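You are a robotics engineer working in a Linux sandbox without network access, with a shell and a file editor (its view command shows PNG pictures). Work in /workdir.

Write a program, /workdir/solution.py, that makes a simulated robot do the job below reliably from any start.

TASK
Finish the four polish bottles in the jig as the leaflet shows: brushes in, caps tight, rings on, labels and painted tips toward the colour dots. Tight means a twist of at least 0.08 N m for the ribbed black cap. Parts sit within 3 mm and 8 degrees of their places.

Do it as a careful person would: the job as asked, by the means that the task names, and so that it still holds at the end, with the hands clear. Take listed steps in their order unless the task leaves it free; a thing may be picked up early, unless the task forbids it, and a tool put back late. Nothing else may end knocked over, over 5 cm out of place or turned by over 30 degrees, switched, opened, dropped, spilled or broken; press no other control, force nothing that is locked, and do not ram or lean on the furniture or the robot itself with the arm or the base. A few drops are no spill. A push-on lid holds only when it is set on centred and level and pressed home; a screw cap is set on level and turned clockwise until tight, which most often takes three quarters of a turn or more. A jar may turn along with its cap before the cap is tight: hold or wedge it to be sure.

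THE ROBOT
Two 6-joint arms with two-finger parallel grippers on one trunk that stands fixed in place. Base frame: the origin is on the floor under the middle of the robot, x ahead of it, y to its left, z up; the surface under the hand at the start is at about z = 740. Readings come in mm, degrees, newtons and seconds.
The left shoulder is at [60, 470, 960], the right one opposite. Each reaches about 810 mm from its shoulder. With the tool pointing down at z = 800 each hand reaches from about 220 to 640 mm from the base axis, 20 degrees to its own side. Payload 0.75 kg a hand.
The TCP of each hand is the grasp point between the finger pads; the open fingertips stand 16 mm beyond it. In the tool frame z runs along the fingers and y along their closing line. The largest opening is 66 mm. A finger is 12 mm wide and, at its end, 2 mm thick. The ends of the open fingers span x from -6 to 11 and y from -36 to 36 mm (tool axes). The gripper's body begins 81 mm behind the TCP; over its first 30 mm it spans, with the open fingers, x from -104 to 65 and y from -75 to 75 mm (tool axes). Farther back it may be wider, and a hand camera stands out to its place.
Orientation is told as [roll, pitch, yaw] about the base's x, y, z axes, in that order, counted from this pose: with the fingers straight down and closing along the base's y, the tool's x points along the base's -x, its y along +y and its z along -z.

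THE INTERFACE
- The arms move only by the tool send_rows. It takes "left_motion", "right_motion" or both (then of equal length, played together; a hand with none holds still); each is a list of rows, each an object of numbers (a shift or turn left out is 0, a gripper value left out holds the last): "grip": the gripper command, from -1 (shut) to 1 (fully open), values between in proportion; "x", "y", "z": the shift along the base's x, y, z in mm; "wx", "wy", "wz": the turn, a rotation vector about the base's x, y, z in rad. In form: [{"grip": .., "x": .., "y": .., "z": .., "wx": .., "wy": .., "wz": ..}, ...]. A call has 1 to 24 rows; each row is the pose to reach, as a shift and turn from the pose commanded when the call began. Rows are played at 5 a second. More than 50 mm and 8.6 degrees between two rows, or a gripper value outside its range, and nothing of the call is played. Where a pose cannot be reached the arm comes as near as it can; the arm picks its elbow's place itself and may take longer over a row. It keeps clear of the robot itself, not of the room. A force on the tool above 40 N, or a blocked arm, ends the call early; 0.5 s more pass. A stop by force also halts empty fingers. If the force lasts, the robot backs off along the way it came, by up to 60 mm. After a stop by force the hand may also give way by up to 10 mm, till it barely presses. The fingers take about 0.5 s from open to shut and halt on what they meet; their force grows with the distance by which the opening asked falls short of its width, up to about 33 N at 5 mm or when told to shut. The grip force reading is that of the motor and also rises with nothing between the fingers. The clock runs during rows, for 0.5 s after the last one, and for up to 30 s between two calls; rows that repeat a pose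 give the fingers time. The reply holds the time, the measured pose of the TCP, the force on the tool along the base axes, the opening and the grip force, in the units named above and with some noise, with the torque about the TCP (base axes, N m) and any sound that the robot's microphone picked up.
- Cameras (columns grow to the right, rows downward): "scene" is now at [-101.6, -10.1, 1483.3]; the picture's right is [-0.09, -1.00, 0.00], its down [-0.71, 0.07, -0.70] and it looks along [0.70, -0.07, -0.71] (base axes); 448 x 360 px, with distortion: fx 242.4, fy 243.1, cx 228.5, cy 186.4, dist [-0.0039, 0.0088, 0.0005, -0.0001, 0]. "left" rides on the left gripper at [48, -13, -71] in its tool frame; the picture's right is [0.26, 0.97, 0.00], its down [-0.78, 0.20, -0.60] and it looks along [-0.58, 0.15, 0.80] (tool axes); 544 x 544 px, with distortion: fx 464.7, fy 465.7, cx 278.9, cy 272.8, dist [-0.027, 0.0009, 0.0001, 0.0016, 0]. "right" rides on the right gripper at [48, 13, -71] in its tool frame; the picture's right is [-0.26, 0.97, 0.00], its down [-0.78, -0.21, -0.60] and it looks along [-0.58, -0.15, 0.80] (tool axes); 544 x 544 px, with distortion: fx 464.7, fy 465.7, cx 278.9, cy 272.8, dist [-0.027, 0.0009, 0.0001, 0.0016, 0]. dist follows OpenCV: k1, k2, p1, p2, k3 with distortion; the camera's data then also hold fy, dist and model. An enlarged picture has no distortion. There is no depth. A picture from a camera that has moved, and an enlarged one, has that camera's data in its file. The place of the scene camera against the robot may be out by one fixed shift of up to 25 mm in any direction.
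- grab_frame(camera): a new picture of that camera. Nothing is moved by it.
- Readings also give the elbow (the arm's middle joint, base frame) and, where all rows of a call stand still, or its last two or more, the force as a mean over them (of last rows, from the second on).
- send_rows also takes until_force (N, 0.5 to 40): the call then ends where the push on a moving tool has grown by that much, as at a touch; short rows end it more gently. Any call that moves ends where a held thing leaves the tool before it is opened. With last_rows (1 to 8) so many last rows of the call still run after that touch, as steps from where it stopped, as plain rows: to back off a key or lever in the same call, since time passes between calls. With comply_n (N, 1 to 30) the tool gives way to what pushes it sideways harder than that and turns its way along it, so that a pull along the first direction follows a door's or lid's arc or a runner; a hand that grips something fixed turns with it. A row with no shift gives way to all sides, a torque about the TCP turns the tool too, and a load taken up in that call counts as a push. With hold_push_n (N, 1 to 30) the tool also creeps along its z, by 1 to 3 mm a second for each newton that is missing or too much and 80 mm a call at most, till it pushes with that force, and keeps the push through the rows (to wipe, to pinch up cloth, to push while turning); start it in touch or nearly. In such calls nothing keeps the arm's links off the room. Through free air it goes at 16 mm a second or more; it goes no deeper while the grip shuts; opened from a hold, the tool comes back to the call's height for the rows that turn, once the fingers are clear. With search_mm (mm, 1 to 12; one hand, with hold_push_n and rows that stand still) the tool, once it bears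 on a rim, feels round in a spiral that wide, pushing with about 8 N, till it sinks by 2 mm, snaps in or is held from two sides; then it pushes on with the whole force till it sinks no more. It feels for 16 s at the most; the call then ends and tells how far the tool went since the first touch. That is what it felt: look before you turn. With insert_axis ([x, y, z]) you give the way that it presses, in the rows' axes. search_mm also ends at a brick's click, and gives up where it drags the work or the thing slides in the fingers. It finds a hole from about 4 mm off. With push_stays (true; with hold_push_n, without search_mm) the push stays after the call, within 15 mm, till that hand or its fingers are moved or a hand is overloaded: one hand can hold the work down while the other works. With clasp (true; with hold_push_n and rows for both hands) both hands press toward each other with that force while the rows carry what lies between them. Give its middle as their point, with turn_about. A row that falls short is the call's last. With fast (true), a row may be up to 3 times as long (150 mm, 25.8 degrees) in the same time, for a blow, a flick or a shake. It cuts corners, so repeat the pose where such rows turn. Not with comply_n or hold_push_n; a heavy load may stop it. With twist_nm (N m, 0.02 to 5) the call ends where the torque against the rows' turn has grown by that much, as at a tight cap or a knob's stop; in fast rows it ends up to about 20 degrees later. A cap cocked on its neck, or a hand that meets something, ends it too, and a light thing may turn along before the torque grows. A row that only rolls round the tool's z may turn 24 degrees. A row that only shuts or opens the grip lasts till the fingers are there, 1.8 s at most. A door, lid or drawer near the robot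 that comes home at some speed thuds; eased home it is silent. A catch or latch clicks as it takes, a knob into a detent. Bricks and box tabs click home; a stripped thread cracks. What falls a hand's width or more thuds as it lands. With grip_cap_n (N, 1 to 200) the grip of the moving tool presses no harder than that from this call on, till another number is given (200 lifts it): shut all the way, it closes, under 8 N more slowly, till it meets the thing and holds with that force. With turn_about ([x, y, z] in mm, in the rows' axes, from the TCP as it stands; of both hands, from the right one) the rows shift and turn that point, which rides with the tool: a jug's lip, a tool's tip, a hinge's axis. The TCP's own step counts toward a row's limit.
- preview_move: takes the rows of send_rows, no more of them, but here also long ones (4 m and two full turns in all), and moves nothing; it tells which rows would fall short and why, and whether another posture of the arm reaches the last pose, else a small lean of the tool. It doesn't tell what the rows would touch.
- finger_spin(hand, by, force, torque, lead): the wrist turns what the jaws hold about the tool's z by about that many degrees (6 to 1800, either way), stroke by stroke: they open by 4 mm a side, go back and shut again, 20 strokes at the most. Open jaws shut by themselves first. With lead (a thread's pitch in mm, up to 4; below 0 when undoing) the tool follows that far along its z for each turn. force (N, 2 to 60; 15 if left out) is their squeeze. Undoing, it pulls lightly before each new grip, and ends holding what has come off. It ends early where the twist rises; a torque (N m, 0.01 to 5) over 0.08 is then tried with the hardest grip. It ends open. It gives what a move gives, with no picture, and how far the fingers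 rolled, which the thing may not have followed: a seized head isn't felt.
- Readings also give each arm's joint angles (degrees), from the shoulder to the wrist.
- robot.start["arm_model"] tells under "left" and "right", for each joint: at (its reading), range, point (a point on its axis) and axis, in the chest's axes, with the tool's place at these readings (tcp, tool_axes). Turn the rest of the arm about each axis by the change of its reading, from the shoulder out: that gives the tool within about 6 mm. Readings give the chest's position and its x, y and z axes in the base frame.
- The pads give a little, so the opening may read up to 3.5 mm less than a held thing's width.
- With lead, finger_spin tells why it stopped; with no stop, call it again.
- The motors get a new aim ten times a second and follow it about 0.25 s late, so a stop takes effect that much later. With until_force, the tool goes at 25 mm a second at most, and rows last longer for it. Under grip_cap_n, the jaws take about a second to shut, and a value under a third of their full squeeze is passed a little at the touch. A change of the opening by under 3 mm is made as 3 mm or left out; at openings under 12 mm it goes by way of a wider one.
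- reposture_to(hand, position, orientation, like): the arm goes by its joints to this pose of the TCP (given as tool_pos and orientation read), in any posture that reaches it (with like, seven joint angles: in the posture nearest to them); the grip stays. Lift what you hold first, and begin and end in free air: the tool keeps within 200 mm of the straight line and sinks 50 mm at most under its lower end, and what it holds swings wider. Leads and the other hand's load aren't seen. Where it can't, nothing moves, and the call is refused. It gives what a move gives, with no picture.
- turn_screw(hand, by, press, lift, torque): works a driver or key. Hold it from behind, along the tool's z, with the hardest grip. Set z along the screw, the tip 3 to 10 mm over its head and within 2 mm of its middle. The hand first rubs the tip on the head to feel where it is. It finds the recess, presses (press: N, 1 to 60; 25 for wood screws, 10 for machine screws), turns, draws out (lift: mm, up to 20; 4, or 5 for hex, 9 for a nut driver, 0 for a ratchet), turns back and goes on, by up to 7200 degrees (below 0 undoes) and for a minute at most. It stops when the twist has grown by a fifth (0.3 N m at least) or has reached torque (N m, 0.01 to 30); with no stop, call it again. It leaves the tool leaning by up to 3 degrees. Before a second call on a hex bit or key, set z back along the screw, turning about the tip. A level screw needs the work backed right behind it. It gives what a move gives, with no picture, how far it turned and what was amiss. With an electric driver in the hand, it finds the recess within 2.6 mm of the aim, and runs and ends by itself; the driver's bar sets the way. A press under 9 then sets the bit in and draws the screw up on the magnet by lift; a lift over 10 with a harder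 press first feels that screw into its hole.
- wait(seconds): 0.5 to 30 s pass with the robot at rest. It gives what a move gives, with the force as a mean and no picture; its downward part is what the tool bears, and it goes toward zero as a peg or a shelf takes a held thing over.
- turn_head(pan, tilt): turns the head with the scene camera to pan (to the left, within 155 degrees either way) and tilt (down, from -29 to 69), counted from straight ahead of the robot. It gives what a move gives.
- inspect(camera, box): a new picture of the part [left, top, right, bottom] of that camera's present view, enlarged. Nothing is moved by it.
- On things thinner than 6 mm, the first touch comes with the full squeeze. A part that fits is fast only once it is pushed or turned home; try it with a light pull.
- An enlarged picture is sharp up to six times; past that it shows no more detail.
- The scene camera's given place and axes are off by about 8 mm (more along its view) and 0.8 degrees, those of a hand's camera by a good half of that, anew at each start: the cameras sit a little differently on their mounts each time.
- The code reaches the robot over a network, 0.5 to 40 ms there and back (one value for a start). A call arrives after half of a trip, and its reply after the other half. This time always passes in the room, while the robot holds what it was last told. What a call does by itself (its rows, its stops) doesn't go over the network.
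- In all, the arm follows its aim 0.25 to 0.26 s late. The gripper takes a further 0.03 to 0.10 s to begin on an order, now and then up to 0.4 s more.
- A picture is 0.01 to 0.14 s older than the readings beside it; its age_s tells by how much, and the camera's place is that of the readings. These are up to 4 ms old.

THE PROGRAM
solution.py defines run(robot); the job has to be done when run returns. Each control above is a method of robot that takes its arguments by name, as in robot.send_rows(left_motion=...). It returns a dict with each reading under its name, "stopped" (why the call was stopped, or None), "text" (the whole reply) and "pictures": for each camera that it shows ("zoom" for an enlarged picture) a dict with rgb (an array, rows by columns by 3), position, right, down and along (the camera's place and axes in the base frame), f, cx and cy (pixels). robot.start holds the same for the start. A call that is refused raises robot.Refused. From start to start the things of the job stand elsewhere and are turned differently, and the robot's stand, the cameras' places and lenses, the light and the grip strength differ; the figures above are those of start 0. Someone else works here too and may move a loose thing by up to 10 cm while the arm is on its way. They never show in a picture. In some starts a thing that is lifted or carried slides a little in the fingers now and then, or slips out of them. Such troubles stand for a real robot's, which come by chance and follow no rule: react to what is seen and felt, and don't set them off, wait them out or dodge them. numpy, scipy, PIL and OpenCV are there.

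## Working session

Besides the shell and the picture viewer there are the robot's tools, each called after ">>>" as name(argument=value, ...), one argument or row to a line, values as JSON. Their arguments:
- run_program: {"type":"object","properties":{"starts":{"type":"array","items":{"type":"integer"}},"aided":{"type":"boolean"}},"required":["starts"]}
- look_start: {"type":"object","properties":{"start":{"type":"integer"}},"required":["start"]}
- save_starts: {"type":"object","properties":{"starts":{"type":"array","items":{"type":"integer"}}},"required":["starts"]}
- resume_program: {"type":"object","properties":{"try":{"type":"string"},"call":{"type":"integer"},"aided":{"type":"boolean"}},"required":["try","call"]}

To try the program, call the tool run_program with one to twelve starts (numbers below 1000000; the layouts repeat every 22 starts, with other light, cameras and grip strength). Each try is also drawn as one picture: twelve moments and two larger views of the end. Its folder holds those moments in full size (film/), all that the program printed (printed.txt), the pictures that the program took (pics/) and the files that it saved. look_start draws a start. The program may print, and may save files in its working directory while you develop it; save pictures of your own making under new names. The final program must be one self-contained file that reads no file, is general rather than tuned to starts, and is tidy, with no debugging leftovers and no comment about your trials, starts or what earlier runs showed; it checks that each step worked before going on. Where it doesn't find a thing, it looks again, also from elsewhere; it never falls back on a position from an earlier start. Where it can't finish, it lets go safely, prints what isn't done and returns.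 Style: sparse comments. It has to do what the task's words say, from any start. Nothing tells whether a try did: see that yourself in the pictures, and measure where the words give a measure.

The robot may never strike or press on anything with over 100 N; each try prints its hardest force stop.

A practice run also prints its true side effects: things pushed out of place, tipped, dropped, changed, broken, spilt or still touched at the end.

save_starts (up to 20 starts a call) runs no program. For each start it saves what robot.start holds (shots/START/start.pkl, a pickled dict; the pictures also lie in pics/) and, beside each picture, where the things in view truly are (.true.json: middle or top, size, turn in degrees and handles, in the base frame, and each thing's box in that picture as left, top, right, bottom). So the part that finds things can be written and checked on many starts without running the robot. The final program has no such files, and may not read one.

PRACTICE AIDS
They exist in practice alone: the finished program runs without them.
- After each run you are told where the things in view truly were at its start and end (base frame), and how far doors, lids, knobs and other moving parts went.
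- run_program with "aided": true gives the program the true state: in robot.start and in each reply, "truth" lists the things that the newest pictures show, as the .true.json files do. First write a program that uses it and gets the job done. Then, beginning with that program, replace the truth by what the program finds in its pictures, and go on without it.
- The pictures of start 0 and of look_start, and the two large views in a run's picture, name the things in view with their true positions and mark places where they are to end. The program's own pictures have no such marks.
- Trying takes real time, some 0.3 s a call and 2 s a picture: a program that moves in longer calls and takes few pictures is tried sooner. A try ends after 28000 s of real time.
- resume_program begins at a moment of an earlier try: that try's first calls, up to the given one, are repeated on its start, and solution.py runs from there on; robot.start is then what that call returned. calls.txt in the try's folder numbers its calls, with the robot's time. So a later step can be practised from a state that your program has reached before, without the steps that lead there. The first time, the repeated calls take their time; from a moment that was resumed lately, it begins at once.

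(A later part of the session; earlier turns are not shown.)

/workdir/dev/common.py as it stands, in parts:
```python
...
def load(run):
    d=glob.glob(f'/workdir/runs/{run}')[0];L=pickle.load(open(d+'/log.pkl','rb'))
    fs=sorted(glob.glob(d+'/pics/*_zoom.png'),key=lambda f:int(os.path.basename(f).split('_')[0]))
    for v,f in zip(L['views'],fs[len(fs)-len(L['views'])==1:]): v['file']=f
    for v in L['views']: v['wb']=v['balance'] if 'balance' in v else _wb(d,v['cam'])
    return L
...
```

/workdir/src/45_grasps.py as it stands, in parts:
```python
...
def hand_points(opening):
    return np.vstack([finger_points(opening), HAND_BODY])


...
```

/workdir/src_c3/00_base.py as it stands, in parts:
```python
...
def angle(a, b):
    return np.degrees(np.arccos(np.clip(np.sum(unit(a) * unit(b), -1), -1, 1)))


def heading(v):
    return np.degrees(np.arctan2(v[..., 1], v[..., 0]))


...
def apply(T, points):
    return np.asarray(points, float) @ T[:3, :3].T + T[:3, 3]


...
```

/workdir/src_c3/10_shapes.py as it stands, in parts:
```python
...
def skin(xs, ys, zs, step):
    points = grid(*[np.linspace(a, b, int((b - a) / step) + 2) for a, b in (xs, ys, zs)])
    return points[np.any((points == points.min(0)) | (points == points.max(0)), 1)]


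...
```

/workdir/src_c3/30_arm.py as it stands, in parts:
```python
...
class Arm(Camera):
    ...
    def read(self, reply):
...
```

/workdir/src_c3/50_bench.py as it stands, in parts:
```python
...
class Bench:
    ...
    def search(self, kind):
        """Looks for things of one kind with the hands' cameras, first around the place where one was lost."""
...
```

```bash
cd /workdir && ls dev runs | head -120; cat dev/back.py dev/empty.py dev/simpush.py; cat dev/log.py dev/trace.py
```

```text
dev:
a1.py
a2.py
a3.py
a4.py
a5.py
a6.py
a7.py
a8.py
askew.py
b1.py
b2.py
b3.py
back.py
c1.py
c2.py
c3.py
c4.py
c5.py
cal14.pkl
cal19.pkl
cal3.pkl
capstat.py
collect.py
common.py
d1.py
d2.py
d3.py
e1.py
e2.py
e3.py
e4.py
ed.py
empty.py
f1.py
farmap.py
final_candidate.py
final_candidate2.py
final_candidate3.py
fing.py
hung.py
hungrun.py
jumps.py
kin.py
log.py
mc.py
mc0.py
mv.py
ok.py
plot.py
probe.py
pulls.py
resume.txt
ringyaw.py
ringyaw2.py
ringyaw3.py
sheet.py
simpush.py
t1.py
t2.py
t3.py
trace.py
track.py
tw.py
vis0.py
x0.py

runs:
002_start1
004_start0
005_start0
005_start1
005_start2
005_start3
006_start0
007_start12
007_start14
007_start19
007_start3
008_start0
009_start15
009_start3
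010_start13
010_start20
010_start4
010_start6
011_start21
012_start21
013_start21
014_start21
015_start21
016_start20
017_start1
017_start13
018_start1
018_start13
019_start1
020_start1
021_start1
022_start1
023_start1
024_start1
025_start1
025_start13
026_start1
027_start1
028_start1
029_start1
030_start1
031_start1
032_start1
032_start13
033_start1
033_start13
033_start18
033_start3
034_start13
035_start0
035_start18
035_start2
def jig_truth():
    t = truth('capping')
    return t[0] if t else None
_push = Job.push
def push(self, arm, side, touch, shifts):
    T0 = self.jig.T
    tools, costs = touches(side); way = [i for i, x in enumerate(tools) if np.allclose(x, touch)][0]
    say('PUSH', arm.name, side, 'shift', shifts[-1] * (1, 1, 57.3), 'cost %.1f' % costs[way], 'tilt %.0f' % angle(touch[:3, 2], -Z), 'from', brief(T0), 'astray %.0f' % astray(state_of(T0), self.home), 'home', self.home * (1, 1, 57.3))
    LOG['pushing'] = True
    try: _push(self, arm, side, touch, shifts)
    finally: LOG['pushing'] = False
    say('  expect', brief(self.jig.T))
Job.push = push
_line = Arm.line
def line(self, T, *a, **k):
    r = _line(self, T, *a, **k)
    if LOG.get('pushing'): say('    line miss', np.round(self.miss(T), 1), 'F', self.force)
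    return r
Arm.line = line
_sj = Bench.sight_jig
def sj(self, view, *a, **k):
    T0 = self.jig.T; r = _sj(self, view, *a, **k)
    if LOG.get('pushing'): say('   hover sight', view.camera.name, r and f'{r.score:.2f} n{r.count} change {np.round(gap(r.T, T0, apply(view.camera.tool() if view.camera.name != "scene" else T0, PAD)), 1)} sd {np.sqrt(np.diag(r.cov)).round(1)}')
    return r
Bench.sight_jig = sj
_rj = Job.return_jig
def rj(self):
    if not LOG.get('rj'):
        LOG['rj'] = True; self.overlook(self.jig.at, 190); say('BEFORE', jig_truth(), [(t[1], t[2]) for t in truth('swatch')], [t[1] for t in truth('square')])
    _rj(self); self.overlook(self.jig.at, 190)
    say('AFTER', jig_truth(), [(t[1], t[2]) for t in truth('swatch')], [t[1] for t in truth('square')], 'astray %.0f' % astray(state_of(self.jig.T), self.home))
rj.__name__ = 'return_jig'
Job.return_jig = rj
def work(self):
    for action in (self.prepare, self.bring_jig): self.attempt(action)
Job.work = work
import sys,time; sys.path.insert(0,'/workdir/dev')
exec(open('/workdir/dev/common.py').read())
class R: start=pickle.load(open('shots/0/start.pkl','rb'))
arms=[Arm(R,'left'),Arm(R,'right')]
boards=[Body(BOTTLE_BOARD,flat(576,310,748,0)),Body(BRUSH_BOARD,flat(576,-245,748,0))]
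back,left,right=740,340,-450
leaflet = np.vstack([grid((x, 950), (-700, left), [z]) for x, z in ((back, TABLE), (back + 130, 1000))])
fix=[STAND,Body(Shape("fixture", [Solid(leaflet)]), np.eye(4)),fixture((200, 800), (-700, right - 15), (700, 830)),fixture((-200, 950), (left + 285, 900), (700, 1400))]
def true_push(st,side,shifts,c,cof):
    # sticking contact follows the planned path of the contact point
    pin=SIDES[side][:2,3]; path=plane(slid(st,shifts),pin[None])[:,0]
    s=np.r_[plane(st,cof[None])[0],st[2]][None]
    for p in path[1:]: s=dragged(s,(pin-cof)[None],p[None],c,3)[-1]
    return np.r_[plane(s[0],-cof[None])[0],s[0,2]]
for s in map(int,sys.argv[1:]):
    rng=np.random.default_rng(s)
    t=[t for t in json.load(open(f'shots/{s%22}/pics/000_scene.true.json'))['things'] if t['name']=='capping jig'][0]
    home=st=np.r_[t['centre'][:2],np.radians(t['yaw'])]
    n=0
    while remoteness(st)>(20 if n else 30) and n<7:
        _,slot,end=plan_pull(poses_of([st])[0],range(4),boards+[STAND]); st=dragged(st[None],POCKETS[[slot]],end[None],95)[-1,0]; n+=1
    c=rng.uniform(75,130); out=f'{s} home {home[:2]} {np.degrees(home[2]):.0f} near {st[:2].round()} {np.degrees(st[2]):.0f} c {c:.0f}:'
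    t0=time.time(); cl=clearance_from(boards+fix); least=99
    for k in range(12):
        if astray(st,home)<40: break
        p=plan_push(arms,poses_of([st])[0],home,boards+fix)
        if not p: break
        arm,side,tool,shifts=p
        way=[i for i,x in enumerate(touches(side)[0]) if np.allclose(x,tool)][0]
        st=true_push(st,side,shifts,c,rng.normal(0,(8,2))); least=min(least,distances(np.c_[plane(st,skin((-150,150),(-33,33),(0,1),4)[:,:2]),np.full(len(skin((-150,150),(-33,33),(0,1),4)),744.)],boards+fix,60,-np.inf).min())
        out+=f' {arm.name[0]}{side}/{norm(np.diff(plane(shifts,SIDES[side][None,:2,3])[:,0],axis=0)).sum():.0f}({22-touches(side)[1][way]/5*16:.0f})'
    print(out,f'=> {norm(st[:2]-home[:2]):.0f} mm {wrap(np.degrees(st[2]-home[2])):.0f} deg; least {least:.0f}; {time.time()-t0:.0f}s',flush=True)
import pickle, time, traceback, json, sys
np.set_printoptions(precision=2, suppress=True, linewidth=200)
LOG = dict(views=[], truth={}, n=0, t=0)
_out = open('log.txt', 'w')
_t0 = time.time()
def say(*a):
    print(f"[{LOG['n']} {LOG['t']:.0f}s v{len(LOG['views'])}]", *a, file=_out); _out.flush()
class Proxy:
    def __init__(s, robot):
        s.robot = robot; s.start = robot.start; s.Refused = robot.Refused; s.note(robot.start)
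    def note(s, r):
        LOG['t'] = r.get('t', LOG['t'])
        if 'truth' in r: LOG['last'] = r['truth']
    def __getattr__(s, name):
        def call(**k):
            r = getattr(s.robot, name)(**k); LOG['n'] += 1; s.note(r)
            if name == 'send_rows': LOG.setdefault('moves', []).append((LOG['n'], {a: (b[-1] if a.endswith('motion') else b) for a, b in k.items()}, {a: b for a, b in r.items() if a not in ('pictures', 'text', 'truth')}))
            if r.get('stopped'): say('stopped:', r['stopped'])
            for l in r.get('text', '').splitlines():
                if 'sound' in l.lower() or 'hear' in l.lower(): say('text:', l[:200])
            return r
        return call
_look = Camera.look
def look(self, *a, **k):
    v = _look(self, *a, **k); v.n = len(LOG['views'])
    d = dict(n=LOG['n'], cam=self.name, q=self.q, f=v.f, c=v.centre, T=v.T, opening=getattr(self, 'opening', None),
             tool=self.tool() if self.name != 'scene' else None, tag=sys._getframe(1).f_code.co_name, truth=LOG.get('last'), balance=self.balance)
    LOG['views'].append(d)
    return v
Camera.look = look
def record(view, f):
    if f is not None and f.count and hasattr(view, 'n'):
        m = f.source == 0; LOG['views'][view.n].setdefault('fits', []).append((f.shape.name, np.float32(view.project(f.points[m])), np.float32(f.good[m]), f.score))
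_Fit = Fit.__init__
def _fit(self, views, *a, **k):
    _Fit(self, views, *a, **k)
    if sys._getframe(1).f_code.co_name not in ('at_rest', '<listcomp>', 'spot_board', 'fit_from', 'fit_at'): record(views[0], self)
Fit.__init__ = _fit
_detect = detect
def detect(views, *a, **k):
    f = _detect(views, *a, **k); record(views[0], f); return f
class _P(pickle.Pickler):
    def persistent_id(s, o):
        if isinstance(o, Proxy): return 'robot'
        if isinstance(o, (type, Shape)):
            for k, v in globals().items():
                if v is o and k[0] != '_' and (isinstance(o, Shape) or o.__module__ == Body.__module__): return k
        if isinstance(o, View): return 'none'
class _U(pickle.Unpickler):
    def persistent_load(s, k): return s.robot if k == 'robot' else None if k == 'none' else globals()[k]
def save(B, name, quiet=False):
    with open(f"state_{LOG['n']}.pkl", 'wb') as f: _P(f).dump(B)
    if not quiet: say('==', name, 'real %.0f' % (time.time() - _t0)); dump()
def dump(): pickle.dump(LOG, open('log.pkl', 'wb'))
def restore(robot):
    """Resumes from the checkpoint named in dev/resume.txt if the robot's clock has run."""
    if robot.start['t'] < 1: return None
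    run, n = open('/workdir/dev/resume.txt').read().split()
    u = _U(open(f'/workdir/runs/{run}/state_{n}.pkl', 'rb')); u.robot = robot; B = u.load(); LOG['n'] = int(n)
    for arm in B.arms: arm.read(robot.start)
    return B
def traced(cls, name, show=lambda self, a, k, r: ''):
    f = getattr(cls, name)
    def g(self, *a, **k):
        r = f(self, *a, **k)
        text = show(self, a, k, r)
        if text is not None: say(name, text)
        return r
    setattr(cls, name, g)
def brief(T): return f"({T[0,3]:.1f},{T[1,3]:.1f},{T[2,3]:.1f}) yaw {heading(T[:3,0]):.0f} tilt {angle(T[:3,2],Z):.1f}"
def nm(p): return f"{p.colour[:3]}-{p.kind}"
def truth(name, near=None, within=25):
    return [(t['centre'], t['yaw'], t['tilt']) for t in LOG.get('last', []) if name in t['name'] and (near is None or norm(np.array(t['centre']) - near) < within)]
def true_of(p, within=30): return truth({'cap': 'ribbed', 'brush': 'bottle brush', 'ring': f'{p.colour} swatch', 'bottle': f'{p.colour} bottle'}[p.kind], p.at, within if p.kind in ('cap', 'brush') else 999)
traced(Bench, 'find_jig', lambda s, a, k, r: brief(s.jig.T) + f' remote {remoteness(state_of(s.jig.T)):.0f} {truth("capping")}')
traced(Bench, 'sight_jig', lambda s, a, k, r: (f'{a[0].camera.name} FAILED' if not r else None if r.score > .7 and norm(gap(r.T, s.jig.T, apply(r.T, POCKETS[2]))[:3]) < 4 else f'{a[0].camera.name} {r.score:.2f} n{r.count} res {gap(r.T,s.jig.T)}'))
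traced(Bench, 'find_boards', lambda s, a, k, r: ' | '.join(brief(b.T) for b in s.boards) + f' racked {sum(p.racked for p in s.parts)}')
traced(Bench, 'survey', lambda s, a, k, r: f'missing {[(x.name,x.tone,n) for x,n in s.missing()]}')
traced(Bench, 'search', lambda s, a, k, r: f'missing {[(x.name,x.tone,n) for x,n in s.missing()]}')
traced(Bench, 'locate', lambda s, a, k, r: f'{nm(a[0])} {brief(a[0].T)} views {len(a[0].views)} oriented {a[0].oriented} {true_of(a[0])}')
traced(Bench, 'sight_fingers', lambda s, a, k, r: f'{a[0].name} {a[0].sighted} {a[0].errors[9:]}')
traced(Job, 'pull', lambda s, a, k, r: f'{a[0].name} slot {a[1]} to {a[2]}')
traced(Job, 'plan', lambda s, a, k, r: f'{nm(a[0])} {r.arm.name} final {r.final} cost {r.cost:.1f} w {r.width} open {r.opening:.0f} tilt {angle((a[0].T@r.reach)[:3,2],-Z):.0f}/{angle((r.target@r.grasp)[:3,2],-Z):.0f} to {brief(r.target)}')
traced(Job, 'twirl')
traced(Job, 'sight_seated', lambda s, a, k, r: None if a[1].kind != 'ring' else f'{r.score:.2f} n{r.count} {np.round(gap(r.T, a[2]), 1)} {r.cov[5, 5]:.1f} slant {angle(a[0].eye - a[1].at, Z):.0f} true {[wrap(t[1] - heading(s.jig.T[:3, 0])).round() for t in true_of(a[1])]}')
traced(Job, 'grasp', lambda s, a, k, r: f'{nm(a[0])} {brief(a[0].T)} opening {a[1].arm.opening} held {gap(a[1].arm.held,inv(a[1].grasp))[:3]}')
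_sl = Job.sight_load
def sl(self, arm, view, *a):
    h = arm.held; r = _sl(self, arm, view, *a); record(view, r); d = gap(arm.held, h)
    say('sight_load', (f'{r.score:.2f} n{r.count} {np.round(d,1)}' + ' SLID' * bool(norm(d[:3]) > 4 or norm(d[3:]) > 6) if r else 'NONE'), view.camera.name * (view.camera is not arm))
    if a: say('  load tilt %.1f' % angle((arm.tool() @ arm.held)[:3, 2], Z), (arm.tool() @ arm.held)[:3, 3], truth({'cap': 'ribbed', 'brush': 'bottle brush'}.get(arm.load.kind, arm.load.colour), arm.tool()[:3, 3], 50))
    return r
Job.sight_load = sl
traced(Job, 'lower', lambda s, a, k, r: f'short {r:.1f} miss {np.round(a[0].miss(a[1],a[2]),1)} F {a[0].force}')
traced(Job, 'rock', lambda s, a, k, r: str(r))
traced(Job, 'sight_stack', lambda s, a, k, r: 'FAILED' if r is None else None if norm((inv(s.jig.T)@r)[:3,3]-POCKETS[a[1]]-Z*8) < 2 else f'off jig {(inv(s.jig.T)@r)[:3,3]-POCKETS[a[1]]} yaw {heading((inv(s.jig.T)@r)[:3,0]):.1f}')
traced(Job, 'confirm', lambda s, a, k, r: f'OK {nm(a[0])} {a[0].slot} {true_of(a[0])} jig {truth("capping")}')
_nudge = Arm.nudge
def nudge(self, step, point=PAD, rows=1):
    T = self.tool(); r = _nudge(self, step, point, rows)
    if LOG.get('fine'): say('   ', sys._getframe(1).f_code.co_name, 'step', step[:3], 'went', gap(self.tool(), T, apply(T, point))[:3], 'push %.1f' % self.push(), 'F', self.force)
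    return r
Arm.nudge = nudge
_settle = Arm.settle
def settle(self, T, point=PAD, *a, **k):
    n = LOG['n']; _settle(self, T, point, *a, **k); m = self.miss(T, point)
    if norm(m[:2]) > 1.3 or LOG.get('fine'): say('settle', LOG['n'] - n, np.round(m, 1))
Arm.settle = settle
traced(Job, 'sight_cap', lambda s, a, k, r: f'height {r[1][2,3]-r[0][2]:.1f} lean {angle(r[1][:3,2],Z):.0f} truth {truth("ribbed", r[0]+Z*35)} jig {truth("capping")}')
_screw = Job.screw
def screw(self, arm, at):
    n = LOG['n']; r = _screw(self, arm, at)
    tw = [m[2][arm.name + '_moment'][2] for m in LOG['moves'] if m[0] > n]
    say('screw', '%.2f' % r, 'calls', len(tw), 'idle', tw[:5], 'median %.2f' % np.median(tw), 'last', tw[-9:]); return r
Job.screw = screw
traced(Job, 'stroke', lambda s, a, k, r: f'{r:.2f} q5 {a[0].q[5]:.0f}' if r else None)
_attempt = Job.attempt
def attempt(self, action, *a):
    try: r = _attempt(self, action, *a)
    except Exception: dump(); say('CRASH', traceback.format_exc()); raise
    if not r: say('TROUBLE', action.__name__, [x for x in a if isinstance(x, (str, int))], self.trouble)
    save(self, f'{action.__name__} {[x for x in a if isinstance(x, (str, int))]}', quiet=r and action.__name__ == 'advance' and not self.finished(*a))
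    return r
Job.attempt = attempt
_Job, _run = Job, run
def run(robot):
    global Job
    robot = Proxy(robot); B = restore(robot)
    if B:
        for p in B.parts: p.views = []
        B.prepare = lambda: None
        _init = _Job.__init__
        _Job.__init__ = lambda self, robot: self.__dict__.update({k: v for k, v in B.__dict__.items() if k != 'prepare'})
        _Job.prepare = lambda self: None
    _run(robot); say('END real %.0f cpu %.0f' % (time.time() - _t0, time.process_time())); dump()
```

```bash
cd /workdir && python3 - <<'E'
import pickle,re,collections
rows=pickle.load(open('runs/059_start18/probe.pkl','rb'))
print(len(rows))
c=collections.Counter()
for arm,T,spare,text in rows:
    t=re.sub(r'[-\d.]+','#',text)
    c[t[:260]]+=1
for k,v in c.most_common(): print(v,k)
E
```

```text
395
303 every row is in reach
24 right hand would fall short: row #, #, #, #, #, # (row #: joint # at its end (# is at the shoulder); short by # mm and # degrees; another posture of the arm reaches the last pose)
15 left hand would fall short: row #, #, #, #, #, # (row #: joint # at its end (# is at the shoulder); short by # mm and # degrees; another posture of the arm reaches the last pose)
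12 left hand would fall short: row #, #, #, #, #, #, # (row #: joint # at its end (# is at the shoulder); short by # mm and # degrees; another posture of the arm reaches the last pose)
9 left hand would fall short: row #, # (row #: the arm would meet the robot's body; short by # mm and # degrees; no clear posture reaches the last pose from here; it does with the tool turned by [#, #, #] degrees about the base axes)
7 right hand would fall short: row #, #, #, #, #, #, # (row #: joint # at its end (# is at the shoulder); short by # mm and # degrees; another posture of the arm reaches the last pose)
6 right hand would fall short: row #, # (row #: the arm would meet the robot's body; short by # mm and # degrees; no clear posture reaches the last pose from here; it does with the tool turned by [#, #, #] degrees about the base axes)
5 right hand would fall short: row #, #, # (row #: the arm would meet the robot's body; short by # mm and # degrees; no clear posture reaches the last pose from here; it does with the tool turned by [#, #, #] degrees about the base axes)
4 left hand would fall short: row #, #, # (row #: the arm would meet the robot's body; short by # mm and # degrees; no clear posture reaches the last pose from here; it does with the tool turned by [#, #, #] degrees about the base axes)
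2 left hand would fall short: row #, #, #, #, #, #, # (row #: joint # at its end (# is at the shoulder); short by # mm and # degrees; no clear posture reaches the last pose from here; it does with the tool turned by [#, #, #] degrees about the base axes)
2 right hand would fall short: row #, #, #, #, #, # (row #: joint # at its end (# is at the shoulder); short by # mm and # degrees; no clear posture reaches the last pose from here; it does with the tool turned by [#, #, #] degrees about the base axes)
2 left hand would fall short: row # (row #: the arm would meet the robot's body; short by # mm and # degrees; another posture of the arm reaches the last pose)
1 right hand would fall short: row # (row #: the arm would meet the robot's body; short by # mm and # degrees; another posture of the arm reaches the last pose)
1 left hand would fall short: row #, #, #, #, #, # (row #: joint # at its end (# is at the shoulder); short by # mm and # degrees; no clear posture reaches the last pose from here; it does with the tool turned by [#, #, #] degrees about the base axes)
1 right hand would fall short: row #, #, #, #, #, #, # (row #: joint # at its end (# is at the shoulder); short by # mm and # degrees; no clear posture reaches the last pose from here; it does with the tool turned by [#, #, #] degrees about the base axes)
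1 left hand would fall short: row #, #, # (row #: joint # at its end (# is at the shoulder); short by # mm and # degrees; another posture of the arm reaches the last pose)
```

```bash
cd /workdir && cat dev/probe.py; python3 - <<'E'
exec(open('/workdir/dev/common.py').read())
import pickle,re,collections
rows=pickle.load(open('runs/059_start18/probe.pkl','rb'))
for arm,T,spare,text in sorted(rows,key=lambda r:r[2])[:90]:
    P=apply(T,hand_points(0))
    print(arm, T[:3,3].round(), 'tilt %.0f az %.0f cam %.0f'%(angle(T[:3,2],-Z),heading(T[:3,2]),heading(T[:3,0])), 'spare %.0f'%spare, 'minx %.0f'%P[:,0].min(), ('BODY '+re.search(r'short by [\d.]+ mm and [\d.]+',text).group(0)) if 'body' in text else '')
print([round(r[2]) for r in rows if 'body' in r[3]])
E
grep -n "HAND_BODY" -A6 src/10_shapes.py | head -40
```

```text
def run(robot):
    B = Job(robot); arms = B.arms
    for arm in arms: B.park(arm)
    rng = np.random.default_rng(0); rows = []
    for n in range(500):
        st = np.array([[rng.uniform(285, 335), rng.uniform(-25, 25), np.radians(rng.choice([-90, 90]) + rng.uniform(-10, 10))]])
        side = int(rng.integers(0, 5)) * 2 + (st[0, 2] > 0)
        tools, costs = touches(side)
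        tools = poses_of(st)[0] @ shifted(tools, -BERTH * SIDES[side][:3, 0])
        arm = arms[n % 2]
        spare = room(tools, HAND_BODY, [STAND], 60)
        ok = np.flatnonzero(np.isfinite(strain(arm, tools, 150)) & (spare > -3) & (spare < 45))
        if not len(ok): continue
        i = rng.choice(ok); T = tools[i]
        path = [arm.tool(q) for q in np.linspace(arm.q, arm.joints(shifted(T, Z * 150)), 9)[1:]] + [shifted(T, Z * h) for h in (100, 60, 30, 15, 0)]
        steps = [gap(P, arm.tool()) * np.r_[1, 1, 1, [np.pi / 180] * 3] for P in path]
        r = robot.preview_move(**{arm.name + '_motion': [dict(zip(('x', 'y', 'z', 'wx', 'wy', 'wz', 'grip'), map(float, (*s, -1)))) for s in steps]})
        rows.append((arm.name, T, spare[i], r['text']))
    import pickle; pickle.dump(rows, open('probe.pkl', 'wb'))
left [ 277. -115.  766.] tilt 24 az -50 cam -149 spare -3 minx 181 
left [254. 139. 767.] tilt 12 az -71 cam 130 spare -3 minx 167 
right [272. 120. 766.] tilt 24 az 64 cam 163 spare -3 minx 182 
left [265. -89. 766.] tilt 12 az -28 cam 32 spare -3 minx 128 
right [269.  13. 767.] tilt 12 az -40 cam 161 spare -3 minx 180 
left [242. 103. 766.] tilt 12 az 47 cam -14 spare -3 minx 105 
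right [272. -51. 767.] tilt 12 az 14 cam -146 spare -3 minx 182 
right [271. -27. 767.] tilt 12 az 9 cam 169 spare -3 minx 180 
right [ 243. -111.  766.] tilt 12 az 100 cam 160 spare -3 minx 172 
right [279.  78. 766.] tilt 12 az 42 cam 122 spare -2 minx 181 
right [262. -82. 766.] tilt 12 az -31 cam 29 spare -2 minx 124 
right [265.  86. 767.] tilt 12 az 44 cam -177 spare -2 minx 181 
left [275.  77. 766.] tilt 12 az 16 cam -44 spare -2 minx 146 
right [282. 137. 768.] tilt 24 az 39 cam -163 spare -2 minx 179 
left [272. -71. 767.] tilt 12 az 15 cam 155 spare -2 minx 180 
right [268. -78. 767.] tilt 12 az 36 cam 175 spare -2 minx 183 
left [288.  85. 768.] tilt 24 az 17 cam 175 spare -2 minx 168 
left [240.   1. 766.] tilt 0 az 0 cam -131 spare -2 minx 162 BODY short by 4.0 mm and 0.0
right [244.  80. 766.] tilt 0 az 0 cam 129 spare -2 minx 165 
left [247. -10. 766.] tilt 0 az 0 cam 158 spare -2 minx 173 
right [237.   6. 766.] tilt 0 az 0 cam 127 spare -2 minx 156 BODY short by 15.0 mm and 0.0
right [238. -13. 766.] tilt 0 az 0 cam 138 spare -2 minx 164 BODY short by 5.0 mm and 0.0
right [252. -86. 766.] tilt 0 az 0 cam -132 spare -2 minx 174 
left [237. 128. 766.] tilt 0 az 0 cam 120 spare -2 minx 155 BODY short by 12.0 mm and 0.0
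right [ 221. -144.  766.] tilt 0 az 0 cam -127 spare -2 minx 140 BODY short by 31.0 mm and 0.0
right [254.   6. 766.] tilt 0 az 0 cam -138 spare -2 minx 179 
left [238. -19. 766.] tilt 0 az 0 cam -144 spare -2 minx 168 
left [257.  34. 766.] tilt 0 az 0 cam -166 spare -2 minx 185 
right [237. -54. 766.] tilt 0 az 0 cam 172 spare -2 minx 165 
right [238. -69. 766.] tilt 0 az 0 cam -117 spare -2 minx 155 BODY short by 16.0 mm and 0.0
right [254.  60. 766.] tilt 0 az 0 cam -179 spare -2 minx 186 
left [240. -81. 766.] tilt 0 az 0 cam -140 spare -2 minx 167 
right [247.   8. 766.] tilt 0 az 0 cam 147 spare -2 minx 175 
right [238. -22. 766.] tilt 0 az 0 cam 148 spare -2 minx 166 
left [247.  76. 766.] tilt 0 az 0 cam -176 spare -2 minx 177 
right [255. -78. 766.] tilt 0 az 0 cam 173 spare -2 minx 184 
right [246. -79. 766.] tilt 0 az 0 cam -144 spare -2 minx 175 
right [230. -68. 766.] tilt 0 az 0 cam 135 spare -2 minx 153 BODY short by 4.0 mm and 0.0
left [235.  -9. 766.] tilt 0 az 0 cam 137 spare -2 minx 160 BODY short by 10.0 mm and 0.0
left [238. 132. 766.] tilt 0 az 0 cam 141 spare -2 minx 165 
left [236. -77. 766.] tilt 0 az 0 cam 137 spare -2 minx 161 BODY short by 8.0 mm and 0.0
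right [242. -61. 766.] tilt 0 az 0 cam -136 spare -2 minx 167 
right [248.  -5. 766.] tilt 0 az 0 cam -169 spare -2 minx 176 
left [238.  88. 766.] tilt 0 az 0 cam 139 spare -2 minx 164 BODY short by 16.0 mm and 0.0
right [249. -89. 766.] tilt 0 az 0 cam -153 spare -2 minx 176 
left [245. -62. 766.] tilt 0 az 0 cam -137 spare -2 minx 169 
right [249.  48. 766.] tilt 0 az 0 cam 164 spare -2 minx 176 
right [248. -63. 766.] tilt 0 az 0 cam -175 spare -2 minx 178 
left [251.  -3. 766.] tilt 0 az 0 cam -146 spare -2 minx 180 
right [254.  77. 766.] tilt 0 az 0 cam 173 spare -2 minx 183 
right [248.  52. 766.] tilt 0 az 0 cam 143 spare -2 minx 177 
right [244. -23. 766.] tilt 0 az 0 cam 179 spare -2 minx 175 
left [240. -71. 766.] tilt 0 az 0 cam 179 spare -2 minx 171 
right [237.  31. 766.] tilt 0 az 0 cam -129 spare -2 minx 157 BODY short by 14.0 mm and 0.0
left [242.  55. 766.] tilt 0 az 0 cam 118 spare -2 minx 159 BODY short by 6.0 mm and 0.0
left [250. 123. 766.] tilt 12 az -76 cam -76 spare -2 minx 162 
left [258. 146. 766.] tilt 12 az -86 cam -86 spare -2 minx 176 
left [266. -36. 766.] tilt 12 az 65 cam 65 spare -2 minx 173 
left [253. 116. 767.] tilt 12 az -93 cam 67 spare -2 minx 170 
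left [243. 105. 767.] tilt 12 az -99 cam 61 spare -2 minx 162 
right [288. 123. 768.] tilt 24 az 30 cam 168 spare -2 minx 175 
right [273.  93. 766.] tilt 12 az 20 cam -41 spare -2 minx 142 
left [289.  66. 767.] tilt 24 az 33 cam 151 spare -2 minx 181 
left [270. 110. 767.] tilt 12 az -35 cam 145 spare -2 minx 183 
left [268. -79. 767.] tilt 12 az -38 cam 142 spare -2 minx 180 
left [273.  12. 767.] tilt 12 az 13 cam -167 spare -2 minx 182 
left [273. 118. 767.] tilt 12 az -6 cam 174 spare -2 minx 183 
right [271.  17. 767.] tilt 12 az -30 cam 150 spare -2 minx 182 
left [255. -24. 766.] tilt 0 az 0 cam -137 spare -2 minx 179 
left [270.  13. 767.] tilt 12 az 30 cam 149 spare -2 minx 181 
right [258.  47. 766.] tilt 0 az 0 cam 169 spare -2 minx 186 
right [282. -65. 767.] tilt 12 az -18 cam 121 spare -2 minx 181 
right [ 270. -126.  767.] tilt 12 az 42 cam 161 spare -1 minx 182 
right [255.  29. 766.] tilt 12 az -89 cam -130 spare -1 minx 175 
left [274. -66. 766.] tilt 12 az -57 cam -98 spare -1 minx 181 
right [264.  97. 766.] tilt 12 az 79 cam 119 spare -1 minx 177 
right [256.  15. 766.] tilt 12 az 89 cam 130 spare -1 minx 176 
right [275.  -5. 766.] tilt 12 az 71 cam 112 spare -1 minx 184 
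right [ 255. -141.  766.] tilt 12 az 95 cam 136 spare -1 minx 180 
right [ 250. -157.  766.] tilt 12 az 103 cam 164 spare -1 minx 180 
right [259.  20. 766.] tilt 0 az 0 cam -148 spare -1 minx 187 
left [271. 124. 766.] tilt 12 az -70 cam -130 spare -1 minx 185 
left [255. -53. 766.] tilt 0 az 0 cam 137 spare -1 minx 180 
left [243. 142. 767.] tilt 12 az -99 cam 121 spare -1 minx 163 
left [290.  91. 768.] tilt 24 az -27 cam 175 spare -1 minx 175 
right [248.  -7. 766.] tilt 12 az -44 cam 16 spare -1 minx 109 
right [ 214. -106.  766.] tilt 12 az 73 cam 12 spare -1 minx 87 
right [267. -87. 767.] tilt 12 az -43 cam 137 spare -1 minx 177 
left [275.  64. 767.] tilt 12 az 12 cam -168 spare -1 minx 184 
right [ 265. -138.  767.] tilt 12 az 56 cam -124 spare -1 minx 172 
[-2, 6, 6, -2, -2, -2, -2, 6, 6, -2, 6, 6, 6, 6, 6, 6, -2, -2, -2, -2, 6, 6, 6, 6, -2, -2, 6]
174:HAND_BODY = np.vstack([skin((-30, 30), (-78, 78), (-105, -78), 24), skin((40, 68), (-27, 27), (-100, -70), 24),
175-                       skin((-115, -30), (-27, 27), (-145, -100), 30), circle(42, -150, 8), circle(42, -210, 8),
176-                       grid(range(-108, -40, 13), range(-24, 25, 12), [-90])])
177-
178-
179-def finger_points(opening):
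180-    points = []
```

```bash
cd /workdir && python3 - <<'E'
exec(open('/workdir/dev/common.py').read())
import pickle,re,collections
rows=pickle.load(open('runs/059_start18/probe.pkl','rb'))
out=[]
for arm,T,spare,text in rows:
    if 'joint 6' in text: continue
    P=apply(T,skin((-30, 30), (-78, 78), (-105, -78), 6))
    near=P[P[:,0]<170]
    out.append((near[:,2].min() if len(near) else 999, P[:,0].min(),arm, T[:3,3].round(), 'tilt %.0f cam %.0f'%(angle(T[:3,2],-Z),heading(T[:3,0])), 'spare %.0f'%spare, ('BODY '+re.search(r'short by [\d.]+ mm and [\d.]+',text).group(0)) if 'body' in text else ''))
for o in sorted(out,key=lambda o:o[1])[:70]: print('z %.0f x %.0f'%o[:2],*o[2:])
E
grep -n "PUSH" -A12 runs/057_start18/log.txt | sed -n 1,120p | cut -c1-220 | tail -60
```

```text
z 844 x 140 right [ 221. -144.  766.] tilt 0 cam -127 spare -2 BODY short by 31.0 mm and 0.0
z 844 x 145 right [227.  52. 766.] tilt 0 cam -56 spare 6 BODY short by 19.0 mm and 0.0
z 844 x 147 left [225.  72. 766.] tilt 0 cam 48 spare 6 BODY short by 16.0 mm and 0.0
z 844 x 149 left [231. 120. 766.] tilt 0 cam -79 spare 6 BODY short by 14.0 mm and 0.0
z 844 x 150 left [233. -21. 766.] tilt 0 cam 60 spare 6 BODY short by 8.0 mm and 0.0
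z 844 x 153 right [234.  64. 766.] tilt 0 cam -56 spare 6 BODY short by 6.0 mm and 0.0
z 844 x 153 left [236. 150. 766.] tilt 0 cam -76 spare 6 BODY short by 5.0 mm and 0.0
z 844 x 153 right [237. -58. 766.] tilt 0 cam -69 spare 6 BODY short by 5.0 mm and 0.0
z 844 x 153 left [237.  37. 766.] tilt 0 cam 68 spare 6 BODY short by 19.0 mm and 0.0
z 844 x 153 right [230. -68. 766.] tilt 0 cam 135 spare -2 BODY short by 4.0 mm and 0.0
z 844 x 155 right [238. -69. 766.] tilt 0 cam -117 spare -2 BODY short by 16.0 mm and 0.0
z 844 x 155 left [232.  42. 766.] tilt 0 cam 46 spare 6 BODY short by 18.0 mm and 0.0
z 844 x 155 left [237. 128. 766.] tilt 0 cam 120 spare -2 BODY short by 12.0 mm and 0.0
z 844 x 156 right [237.   6. 766.] tilt 0 cam 127 spare -2 BODY short by 15.0 mm and 0.0
z 844 x 157 right [237.  31. 766.] tilt 0 cam -129 spare -2 BODY short by 14.0 mm and 0.0
z 844 x 157 left [232.  -1. 766.] tilt 0 cam 43 spare 6 BODY short by 13.0 mm and 0.0
z 844 x 158 right [242. -35. 766.] tilt 0 cam -66 spare 6 BODY short by 3.0 mm and 0.0
z 844 x 159 right [222. -89. 766.] tilt 0 cam -28 spare 6 BODY short by 18.0 mm and 0.0
z 844 x 159 left [242.  55. 766.] tilt 0 cam 118 spare -2 BODY short by 6.0 mm and 0.0
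z 844 x 160 left [235.  -9. 766.] tilt 0 cam 137 spare -2 BODY short by 10.0 mm and 0.0
z 844 x 160 left [243. 145. 766.] tilt 0 cam -77 spare 6 
z 843 x 160 left [246. 157. 767.] tilt 12 cam 120 spare -0 
z 844 x 161 left [238. -22. 766.] tilt 0 cam 47 spare 6 
z 844 x 161 left [236. -77. 766.] tilt 0 cam 137 spare -2 BODY short by 8.0 mm and 0.0
z 837 x 161 right [ 245. -123.  767.] tilt 12 cam -97 spare -1 
z 844 x 162 left [240.   1. 766.] tilt 0 cam -131 spare -2 BODY short by 4.0 mm and 0.0
z 836 x 162 left [250. 123. 766.] tilt 12 cam -76 spare -2 
z 842 x 162 left [243. 105. 767.] tilt 12 cam 61 spare -2 
z 844 x 162 left [234. -23. 766.] tilt 0 cam 38 spare 6 BODY short by 13.0 mm and 0.0
z 844 x 163 left [246. -12. 766.] tilt 0 cam 69 spare 6 
z 844 x 163 left [246.  16. 766.] tilt 0 cam 112 spare 6 
z 844 x 163 left [237.  67. 766.] tilt 0 cam 42 spare 6 
z 844 x 163 right [246. -47. 766.] tilt 0 cam 111 spare 6 
z 844 x 163 left [246. 118. 766.] tilt 0 cam 118 spare 2 
z 844 x 163 left [226. 147. 766.] tilt 0 cam 28 spare 6 BODY short by 3.0 mm and 0.0
z 848 x 163 left [243. 142. 767.] tilt 12 cam 121 spare -1 
z 844 x 164 right [238. -13. 766.] tilt 0 cam 138 spare -2 BODY short by 5.0 mm and 0.0
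z 844 x 164 left [239.  45. 766.] tilt 0 cam 44 spare 6 
z 844 x 164 left [238.  88. 766.] tilt 0 cam 139 spare -2 BODY short by 16.0 mm and 0.0
z 837 x 165 left [258. -82. 767.] tilt 12 cam 123 spare -1 
z 844 x 165 right [244.  80. 766.] tilt 0 cam 129 spare -2 
z 844 x 165 right [232.   2. 766.] tilt 0 cam -32 spare 6 BODY short by 13.0 mm and 0.0
z 844 x 165 left [238. 132. 766.] tilt 0 cam 141 spare -2 
z 844 x 167 right [242. -61. 766.] tilt 0 cam -136 spare -2 
z 844 x 167 left [240. -81. 766.] tilt 0 cam -140 spare -2 
z 843 x 167 left [254. 139. 767.] tilt 12 cam 130 spare -3 
z 844 x 167 left [251. -49. 766.] tilt 0 cam 113 spare 6 
z 849 x 167 left [247. 157. 767.] tilt 12 cam 118 spare 6 
z 837 x 168 left [259. -49. 767.] tilt 12 cam 112 spare -1 
z 844 x 168 left [238. -19. 766.] tilt 0 cam -144 spare -2 
z 844 x 169 left [245. -62. 766.] tilt 0 cam -137 spare -2 
z 859 x 170 left [261.  79. 767.] tilt 12 cam 111 spare -1 
z 999 x 170 left [253. 116. 767.] tilt 12 cam 67 spare -2 
z 999 x 171 left [254.  55. 766.] tilt 0 cam 64 spare 6 
z 999 x 171 right [238. -22. 766.] tilt 0 cam 148 spare -2 
z 999 x 172 left [255.  96. 766.] tilt 0 cam 114 spare 6 
z 999 x 172 right [249. -75. 766.] tilt 12 cam 124 spare 1 
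z 999 x 172 right [ 265. -138.  767.] tilt 12 cam -124 spare -1 
z 999 x 172 left [254. 143. 766.] tilt 0 cam -82 spare 6 
z 999 x 173 right [244.   2. 766.] tilt 0 cam -37 spare 6 
z 999 x 173 right [256.  21. 766.] tilt 0 cam 116 spare 6 
z 999 x 173 left [266. -36. 766.] tilt 12 cam 65 spare -2 
z 999 x 174 right [252. -86. 766.] tilt 0 cam -132 spare -2 
z 999 x 174 right [252.   5. 766.] tilt 0 cam -48 spare 6 
z 999 x 175 left [256. 170. 766.] tilt 0 cam -83 spare 6 
z 999 x 175 left [253.  16. 766.] tilt 0 cam 47 spare 6 
z 999 x 175 left [255. -74. 766.] tilt 0 cam 53 spare 6 
z 999 x 175 right [255.  29. 766.] tilt 12 cam -130 spare -1 
z 999 x 176 right [246. -79. 766.] tilt 0 cam -144 spare -2 
z 999 x 176 right [256.  15. 766.] tilt 12 cam 130 spare -1 
78-[209 395s v72]    hover sight left 0.89 n90 change [-0.2  0.9 -0.7  0.1  0.1 -0.1] sd [0.2 0.1 0.3 0.2 0.2 0.1]
79-[210 396s v72]     line miss [-3.   0.2 -1.6  0.   0.1 -0.3] F [0.0, -1.5, 2.9]
80-[212 400s v72] settle 2 [ 1.4 -0.4  0.1 -0.1 -0.1  0.3]
81-[213 402s v72]     line miss [ -0.6   1.4 -12.9   0.1   0.    0.2] F [0.2, -2.3, 3.5]
82-[214 405s v72]     line miss [ 0.4 -1.5 -0.1 -0.   0.1 -0.7] F [-0.3, 1.2, -5.2]
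83-[214 405s v72]   expect (302.6,-7.7,765.0) yaw 87 tilt 0.0
84-[217 409s v74] find_jig (303.1,-8.6,765.0) yaw 87 tilt 0.0 remote 11 [([297.0, -9.0, 752.0], 87.0, 0)]
85:[217 409s v74] PUSH left 7 shift [  0.25 -58.88 -29.52] cost 5.4 tilt 12 from (303.1,-8.6,765.0) yaw 87 tilt 0.0 astray 767 home [599.6  189.62   2.28]
86-[220 419s v75]    hover sight left 0.89 n94 change [-0.2  0.9 -1.   0.1  0.1 -0.1] sd [0.2 0.1 0.3 0.2 0.2 0.1]
87-[221 421s v75]     line miss [-0.6  0.3  0.1 -0.1  0.2  0.3] F [1.1, -0.6, 2.3]
88-[223 424s v75]     line miss [ -0.3  -1.1 -13.3  -0.2  -0.1  -0.3] F [0.3, -1.3, 2.1]
89-[224 427s v75]     line miss [ 1.5 -5.5  4.2 -1.  -0.4 -0.2] F [-0.6, 0.5, -5.4]
90-[224 427s v75]   expect (302.7,-7.7,765.0) yaw 87 tilt 0.0
91-[227 431s v77] find_jig (303.1,-8.6,765.0) yaw 87 tilt 0.0 remote 11 [([297.0, -9.0, 752.0], 87.0, 0)]
92:[227 431s v77] PUSH left 7 shift [  0.25 -58.88 -29.52] cost 5.4 tilt 12 from (303.1,-8.6,765.0) yaw 87 tilt 0.0 astray 767 home [599.6  189.62   2.28]
93-[230 442s v78]    hover sight left 0.89 n92 change [-0.1  0.8 -0.9  0.1  0.1 -0. ] sd [0.2 0.1 0.3 0.2 0.2 0.1]
94-[231 443s v78]     line miss [-0.5 -0.  -0.4  0.4 -0.1 -0.1] F [0.2, -1.7, 3.9]
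95-[232 445s v78] settle 1 [-1.8 -0.6  0.1 -0.1 -0.1 -0.2]
96-[233 447s v78]     line miss [  1.5   0.9 -12.8  -0.2  -0.1   0.2] F [0.9, -1.5, 3.1]
97-[234 450s v78]     line miss [ 1.9  1.  -1.2  0.   0.3 -0. ] F [0.1, 0.4, -5.3]
98-[234 450s v78]   expect (302.9,-7.7,765.0) yaw 87 tilt 0.0
99-[237 454s v80] find_jig (303.1,-8.6,765.0) yaw 87 tilt 0.0 remote 11 [([297.0, -9.0, 752.0], 87.0, 0)]
100:[237 454s v80] PUSH left 7 shift [  0.25 -58.88 -29.52] cost 5.4 tilt 12 from (303.1,-8.6,765.0) yaw 87 tilt 0.0 astray 767 home [599.6  189.62   2.28]
101-[240 465s v81]    hover sight left 0.89 n91 change [-0.3  0.8 -0.6  0.1  0.1 -0.1] sd [0.2 0.1 0.3 0.2 0.2 0.1]
102-[241 466s v81]     line miss [ 0.1 -0.4 -0.6 -0.3  0.  -0.1] F [0.5, -1.9, 3.2]
103-[243 470s v81]     line miss [  0.5  -0.5 -13.2   0.2  -0.3  -0.1] F [0.6, -1.8, 3.4]
104-[244 473s v81]     line miss [ 0.2 -0.4 -0.3 -0.   0.2 -0.2] F [-0.4, -1.9, -4.7]
105-[244 473s v81]   expect (302.5,-7.8,765.0) yaw 87 tilt 0.0
106-[247 477s v83] find_jig (303.1,-8.6,765.0) yaw 87 tilt 0.0 remote 11 [([297.0, -9.0, 752.0], 87.0, 0)]
107-[247 477s v83] TROUBLE return_jig [] the jig cannot be pushed to its place
108-[247 477s v83] == return_jig [] real 264
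109-[249 477s v85] find_jig (303.1,-8.6,765.0) yaw 87 tilt 0.0 remote 11 [([297.0, -9.0, 752.0], 87.0, 0)]
110-[252 477s v88] find_boards (644.5,352.5,748.0) yaw 3 tilt 0.0 | (640.2,-198.1,748.0) yaw -0 tilt 0.0 racked 4
111:[252 477s v88] PUSH left 7 shift [  0.25 -58.88 -29.52] cost 5.4 tilt 12 from (303.1,-8.6,765.0) yaw 87 tilt 0.0 astray 767 home [599.6  189.62   2.28]
112-[255 488s v89]    hover sight left 0.90 n87 change [-0.1  1.1 -0.7  0.   0.2 -0.1] sd [0.2 0.1 0.4 0.2 0.2 0.1]
113-[256 489s v89]     line miss [-0.5  1.  -1.6  0.1 -0.   0.3] F [1.3, -0.9, 3.3]
114-[257 491s v89] settle 1 [-0.8 -1.4  0.2 -0.2 -0.1 -0.3]
115-[258 493s v89]     line miss [ -1.5  -2.1 -14.   -0.3   0.1  -0.2] F [0.5, -1.8, 3.3]
116-[259 496s v89]     line miss [ 0.6 -1.5  0.  -0.2  0.3 -0.4] F [0.4, 0.2, -5.4]
117-[259 496s v89]   expect (302.6,-7.5,765.0) yaw 87 tilt 0.0
118-[262 500s v91] find_jig (303.1,-8.6,765.0) yaw 87 tilt 0.0 remote 11 [([297.0, -9.0, 752.0], 87.0, 0)]
119:[262 500s v91] PUSH left 7 shift [  0.25 -58.88 -29.52] cost 5.4 tilt 12 from (303.1,-8.6,765.0) yaw 87 tilt 0.0 astray 767 home [599.6  189.62   2.28]
120-[265 510s v92]    hover sight left 0.88 n92 change [-0.3  0.9 -0.8  0.1  0.1 -0.1] sd [0.2 0.1 0.4 0.2 0.2 0.1]
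121-[266 512s v92]     line miss [-0.9  0.7 -1.2  0.3  0.   0.1] F [0.7, -1.9, 2.7]
122-[267 513s v92] settle 1 [ 0.1 -1.4  1.3 -0.2 -0.2  0. ]
123-[268 515s v92]     line miss [ -2.1  -1.5 -13.1  -0.2  -0.   -0.4] F [0.4, -1.4, 4.1]
124-[269 518s v92]     line miss [ 1.6 -0.2  1.   0.2 -0.2 -0.2] F [0.6, 0.3, -4.7]
125-[269 518s v92]   expect (302.6,-7.6,765.0) yaw 87 tilt 0.0
126-[272 522s v94] find_jig (303.1,-8.6,765.0) yaw 87 tilt 0.0 remote 11 [([297.0, -9.0, 752.0], 87.0, 0)]
127:[272 522s v94] PUSH left 7 shift [  0.25 -58.88 -29.52] cost 5.4 tilt 12 from (303.1,-8.6,765.0) yaw 87 tilt 0.0 astray 767 home [599.6  189.62   2.28]
128-[275 532s v95]    hover sight left 0.90 n92 change [-0.3  1.  -1.1  0.1  0.1 -0.2] sd [0.2 0.1 0.4 0.2 0.2 0.1]
129-[276 534s v95]     line miss [-2.   0.9 -0.6 -0.3  0.  -0.1] F [0.7, -2.1, 3.0]
130-[279 539s v95]     line miss [ -0.8  -2.1 -12.6  -0.3  -0.1  -0.4] F [-0.9, -1.8, 3.3]
131-[280 542s v95]     line miss [ 2.4 -4.5  2.4 -1.  -0.3 -0.3] F [-0.7, 0.3, -5.4]
132-[280 542s v95]   expect (302.4,-7.7,765.0) yaw 87 tilt 0.0
133-[283 546s v97] find_jig (303.1,-8.6,765.0) yaw 87 tilt 0.0 remote 11 [([297.0, -9.0, 752.0], 87.0, 0)]
134:[283 546s v97] PUSH left 7 shift [  0.25 -58.88 -29.52] cost 5.4 tilt 12 from (303.1,-8.6,765.0) yaw 87 tilt 0.0 astray 767 home [599.6  189.62   2.28]
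135-[286 557s v98]    hover sight left 0.89 n88 change [-0.1  1.  -0.8  0.   0.2 -0.1] sd [0.2 0.1 0.4 0.2 0.2 0.1]
136-[287 558s v98]     line miss [-0.7  1.2 -0.8 -0.3  0.2  0.2] F [1.3, -1.3, 2.5]
137-[289 561s v98]     line miss [ -1.   -1.2 -12.7   0.2  -0.1  -0.1] F [-0.2, -2.2, 2.6]
```

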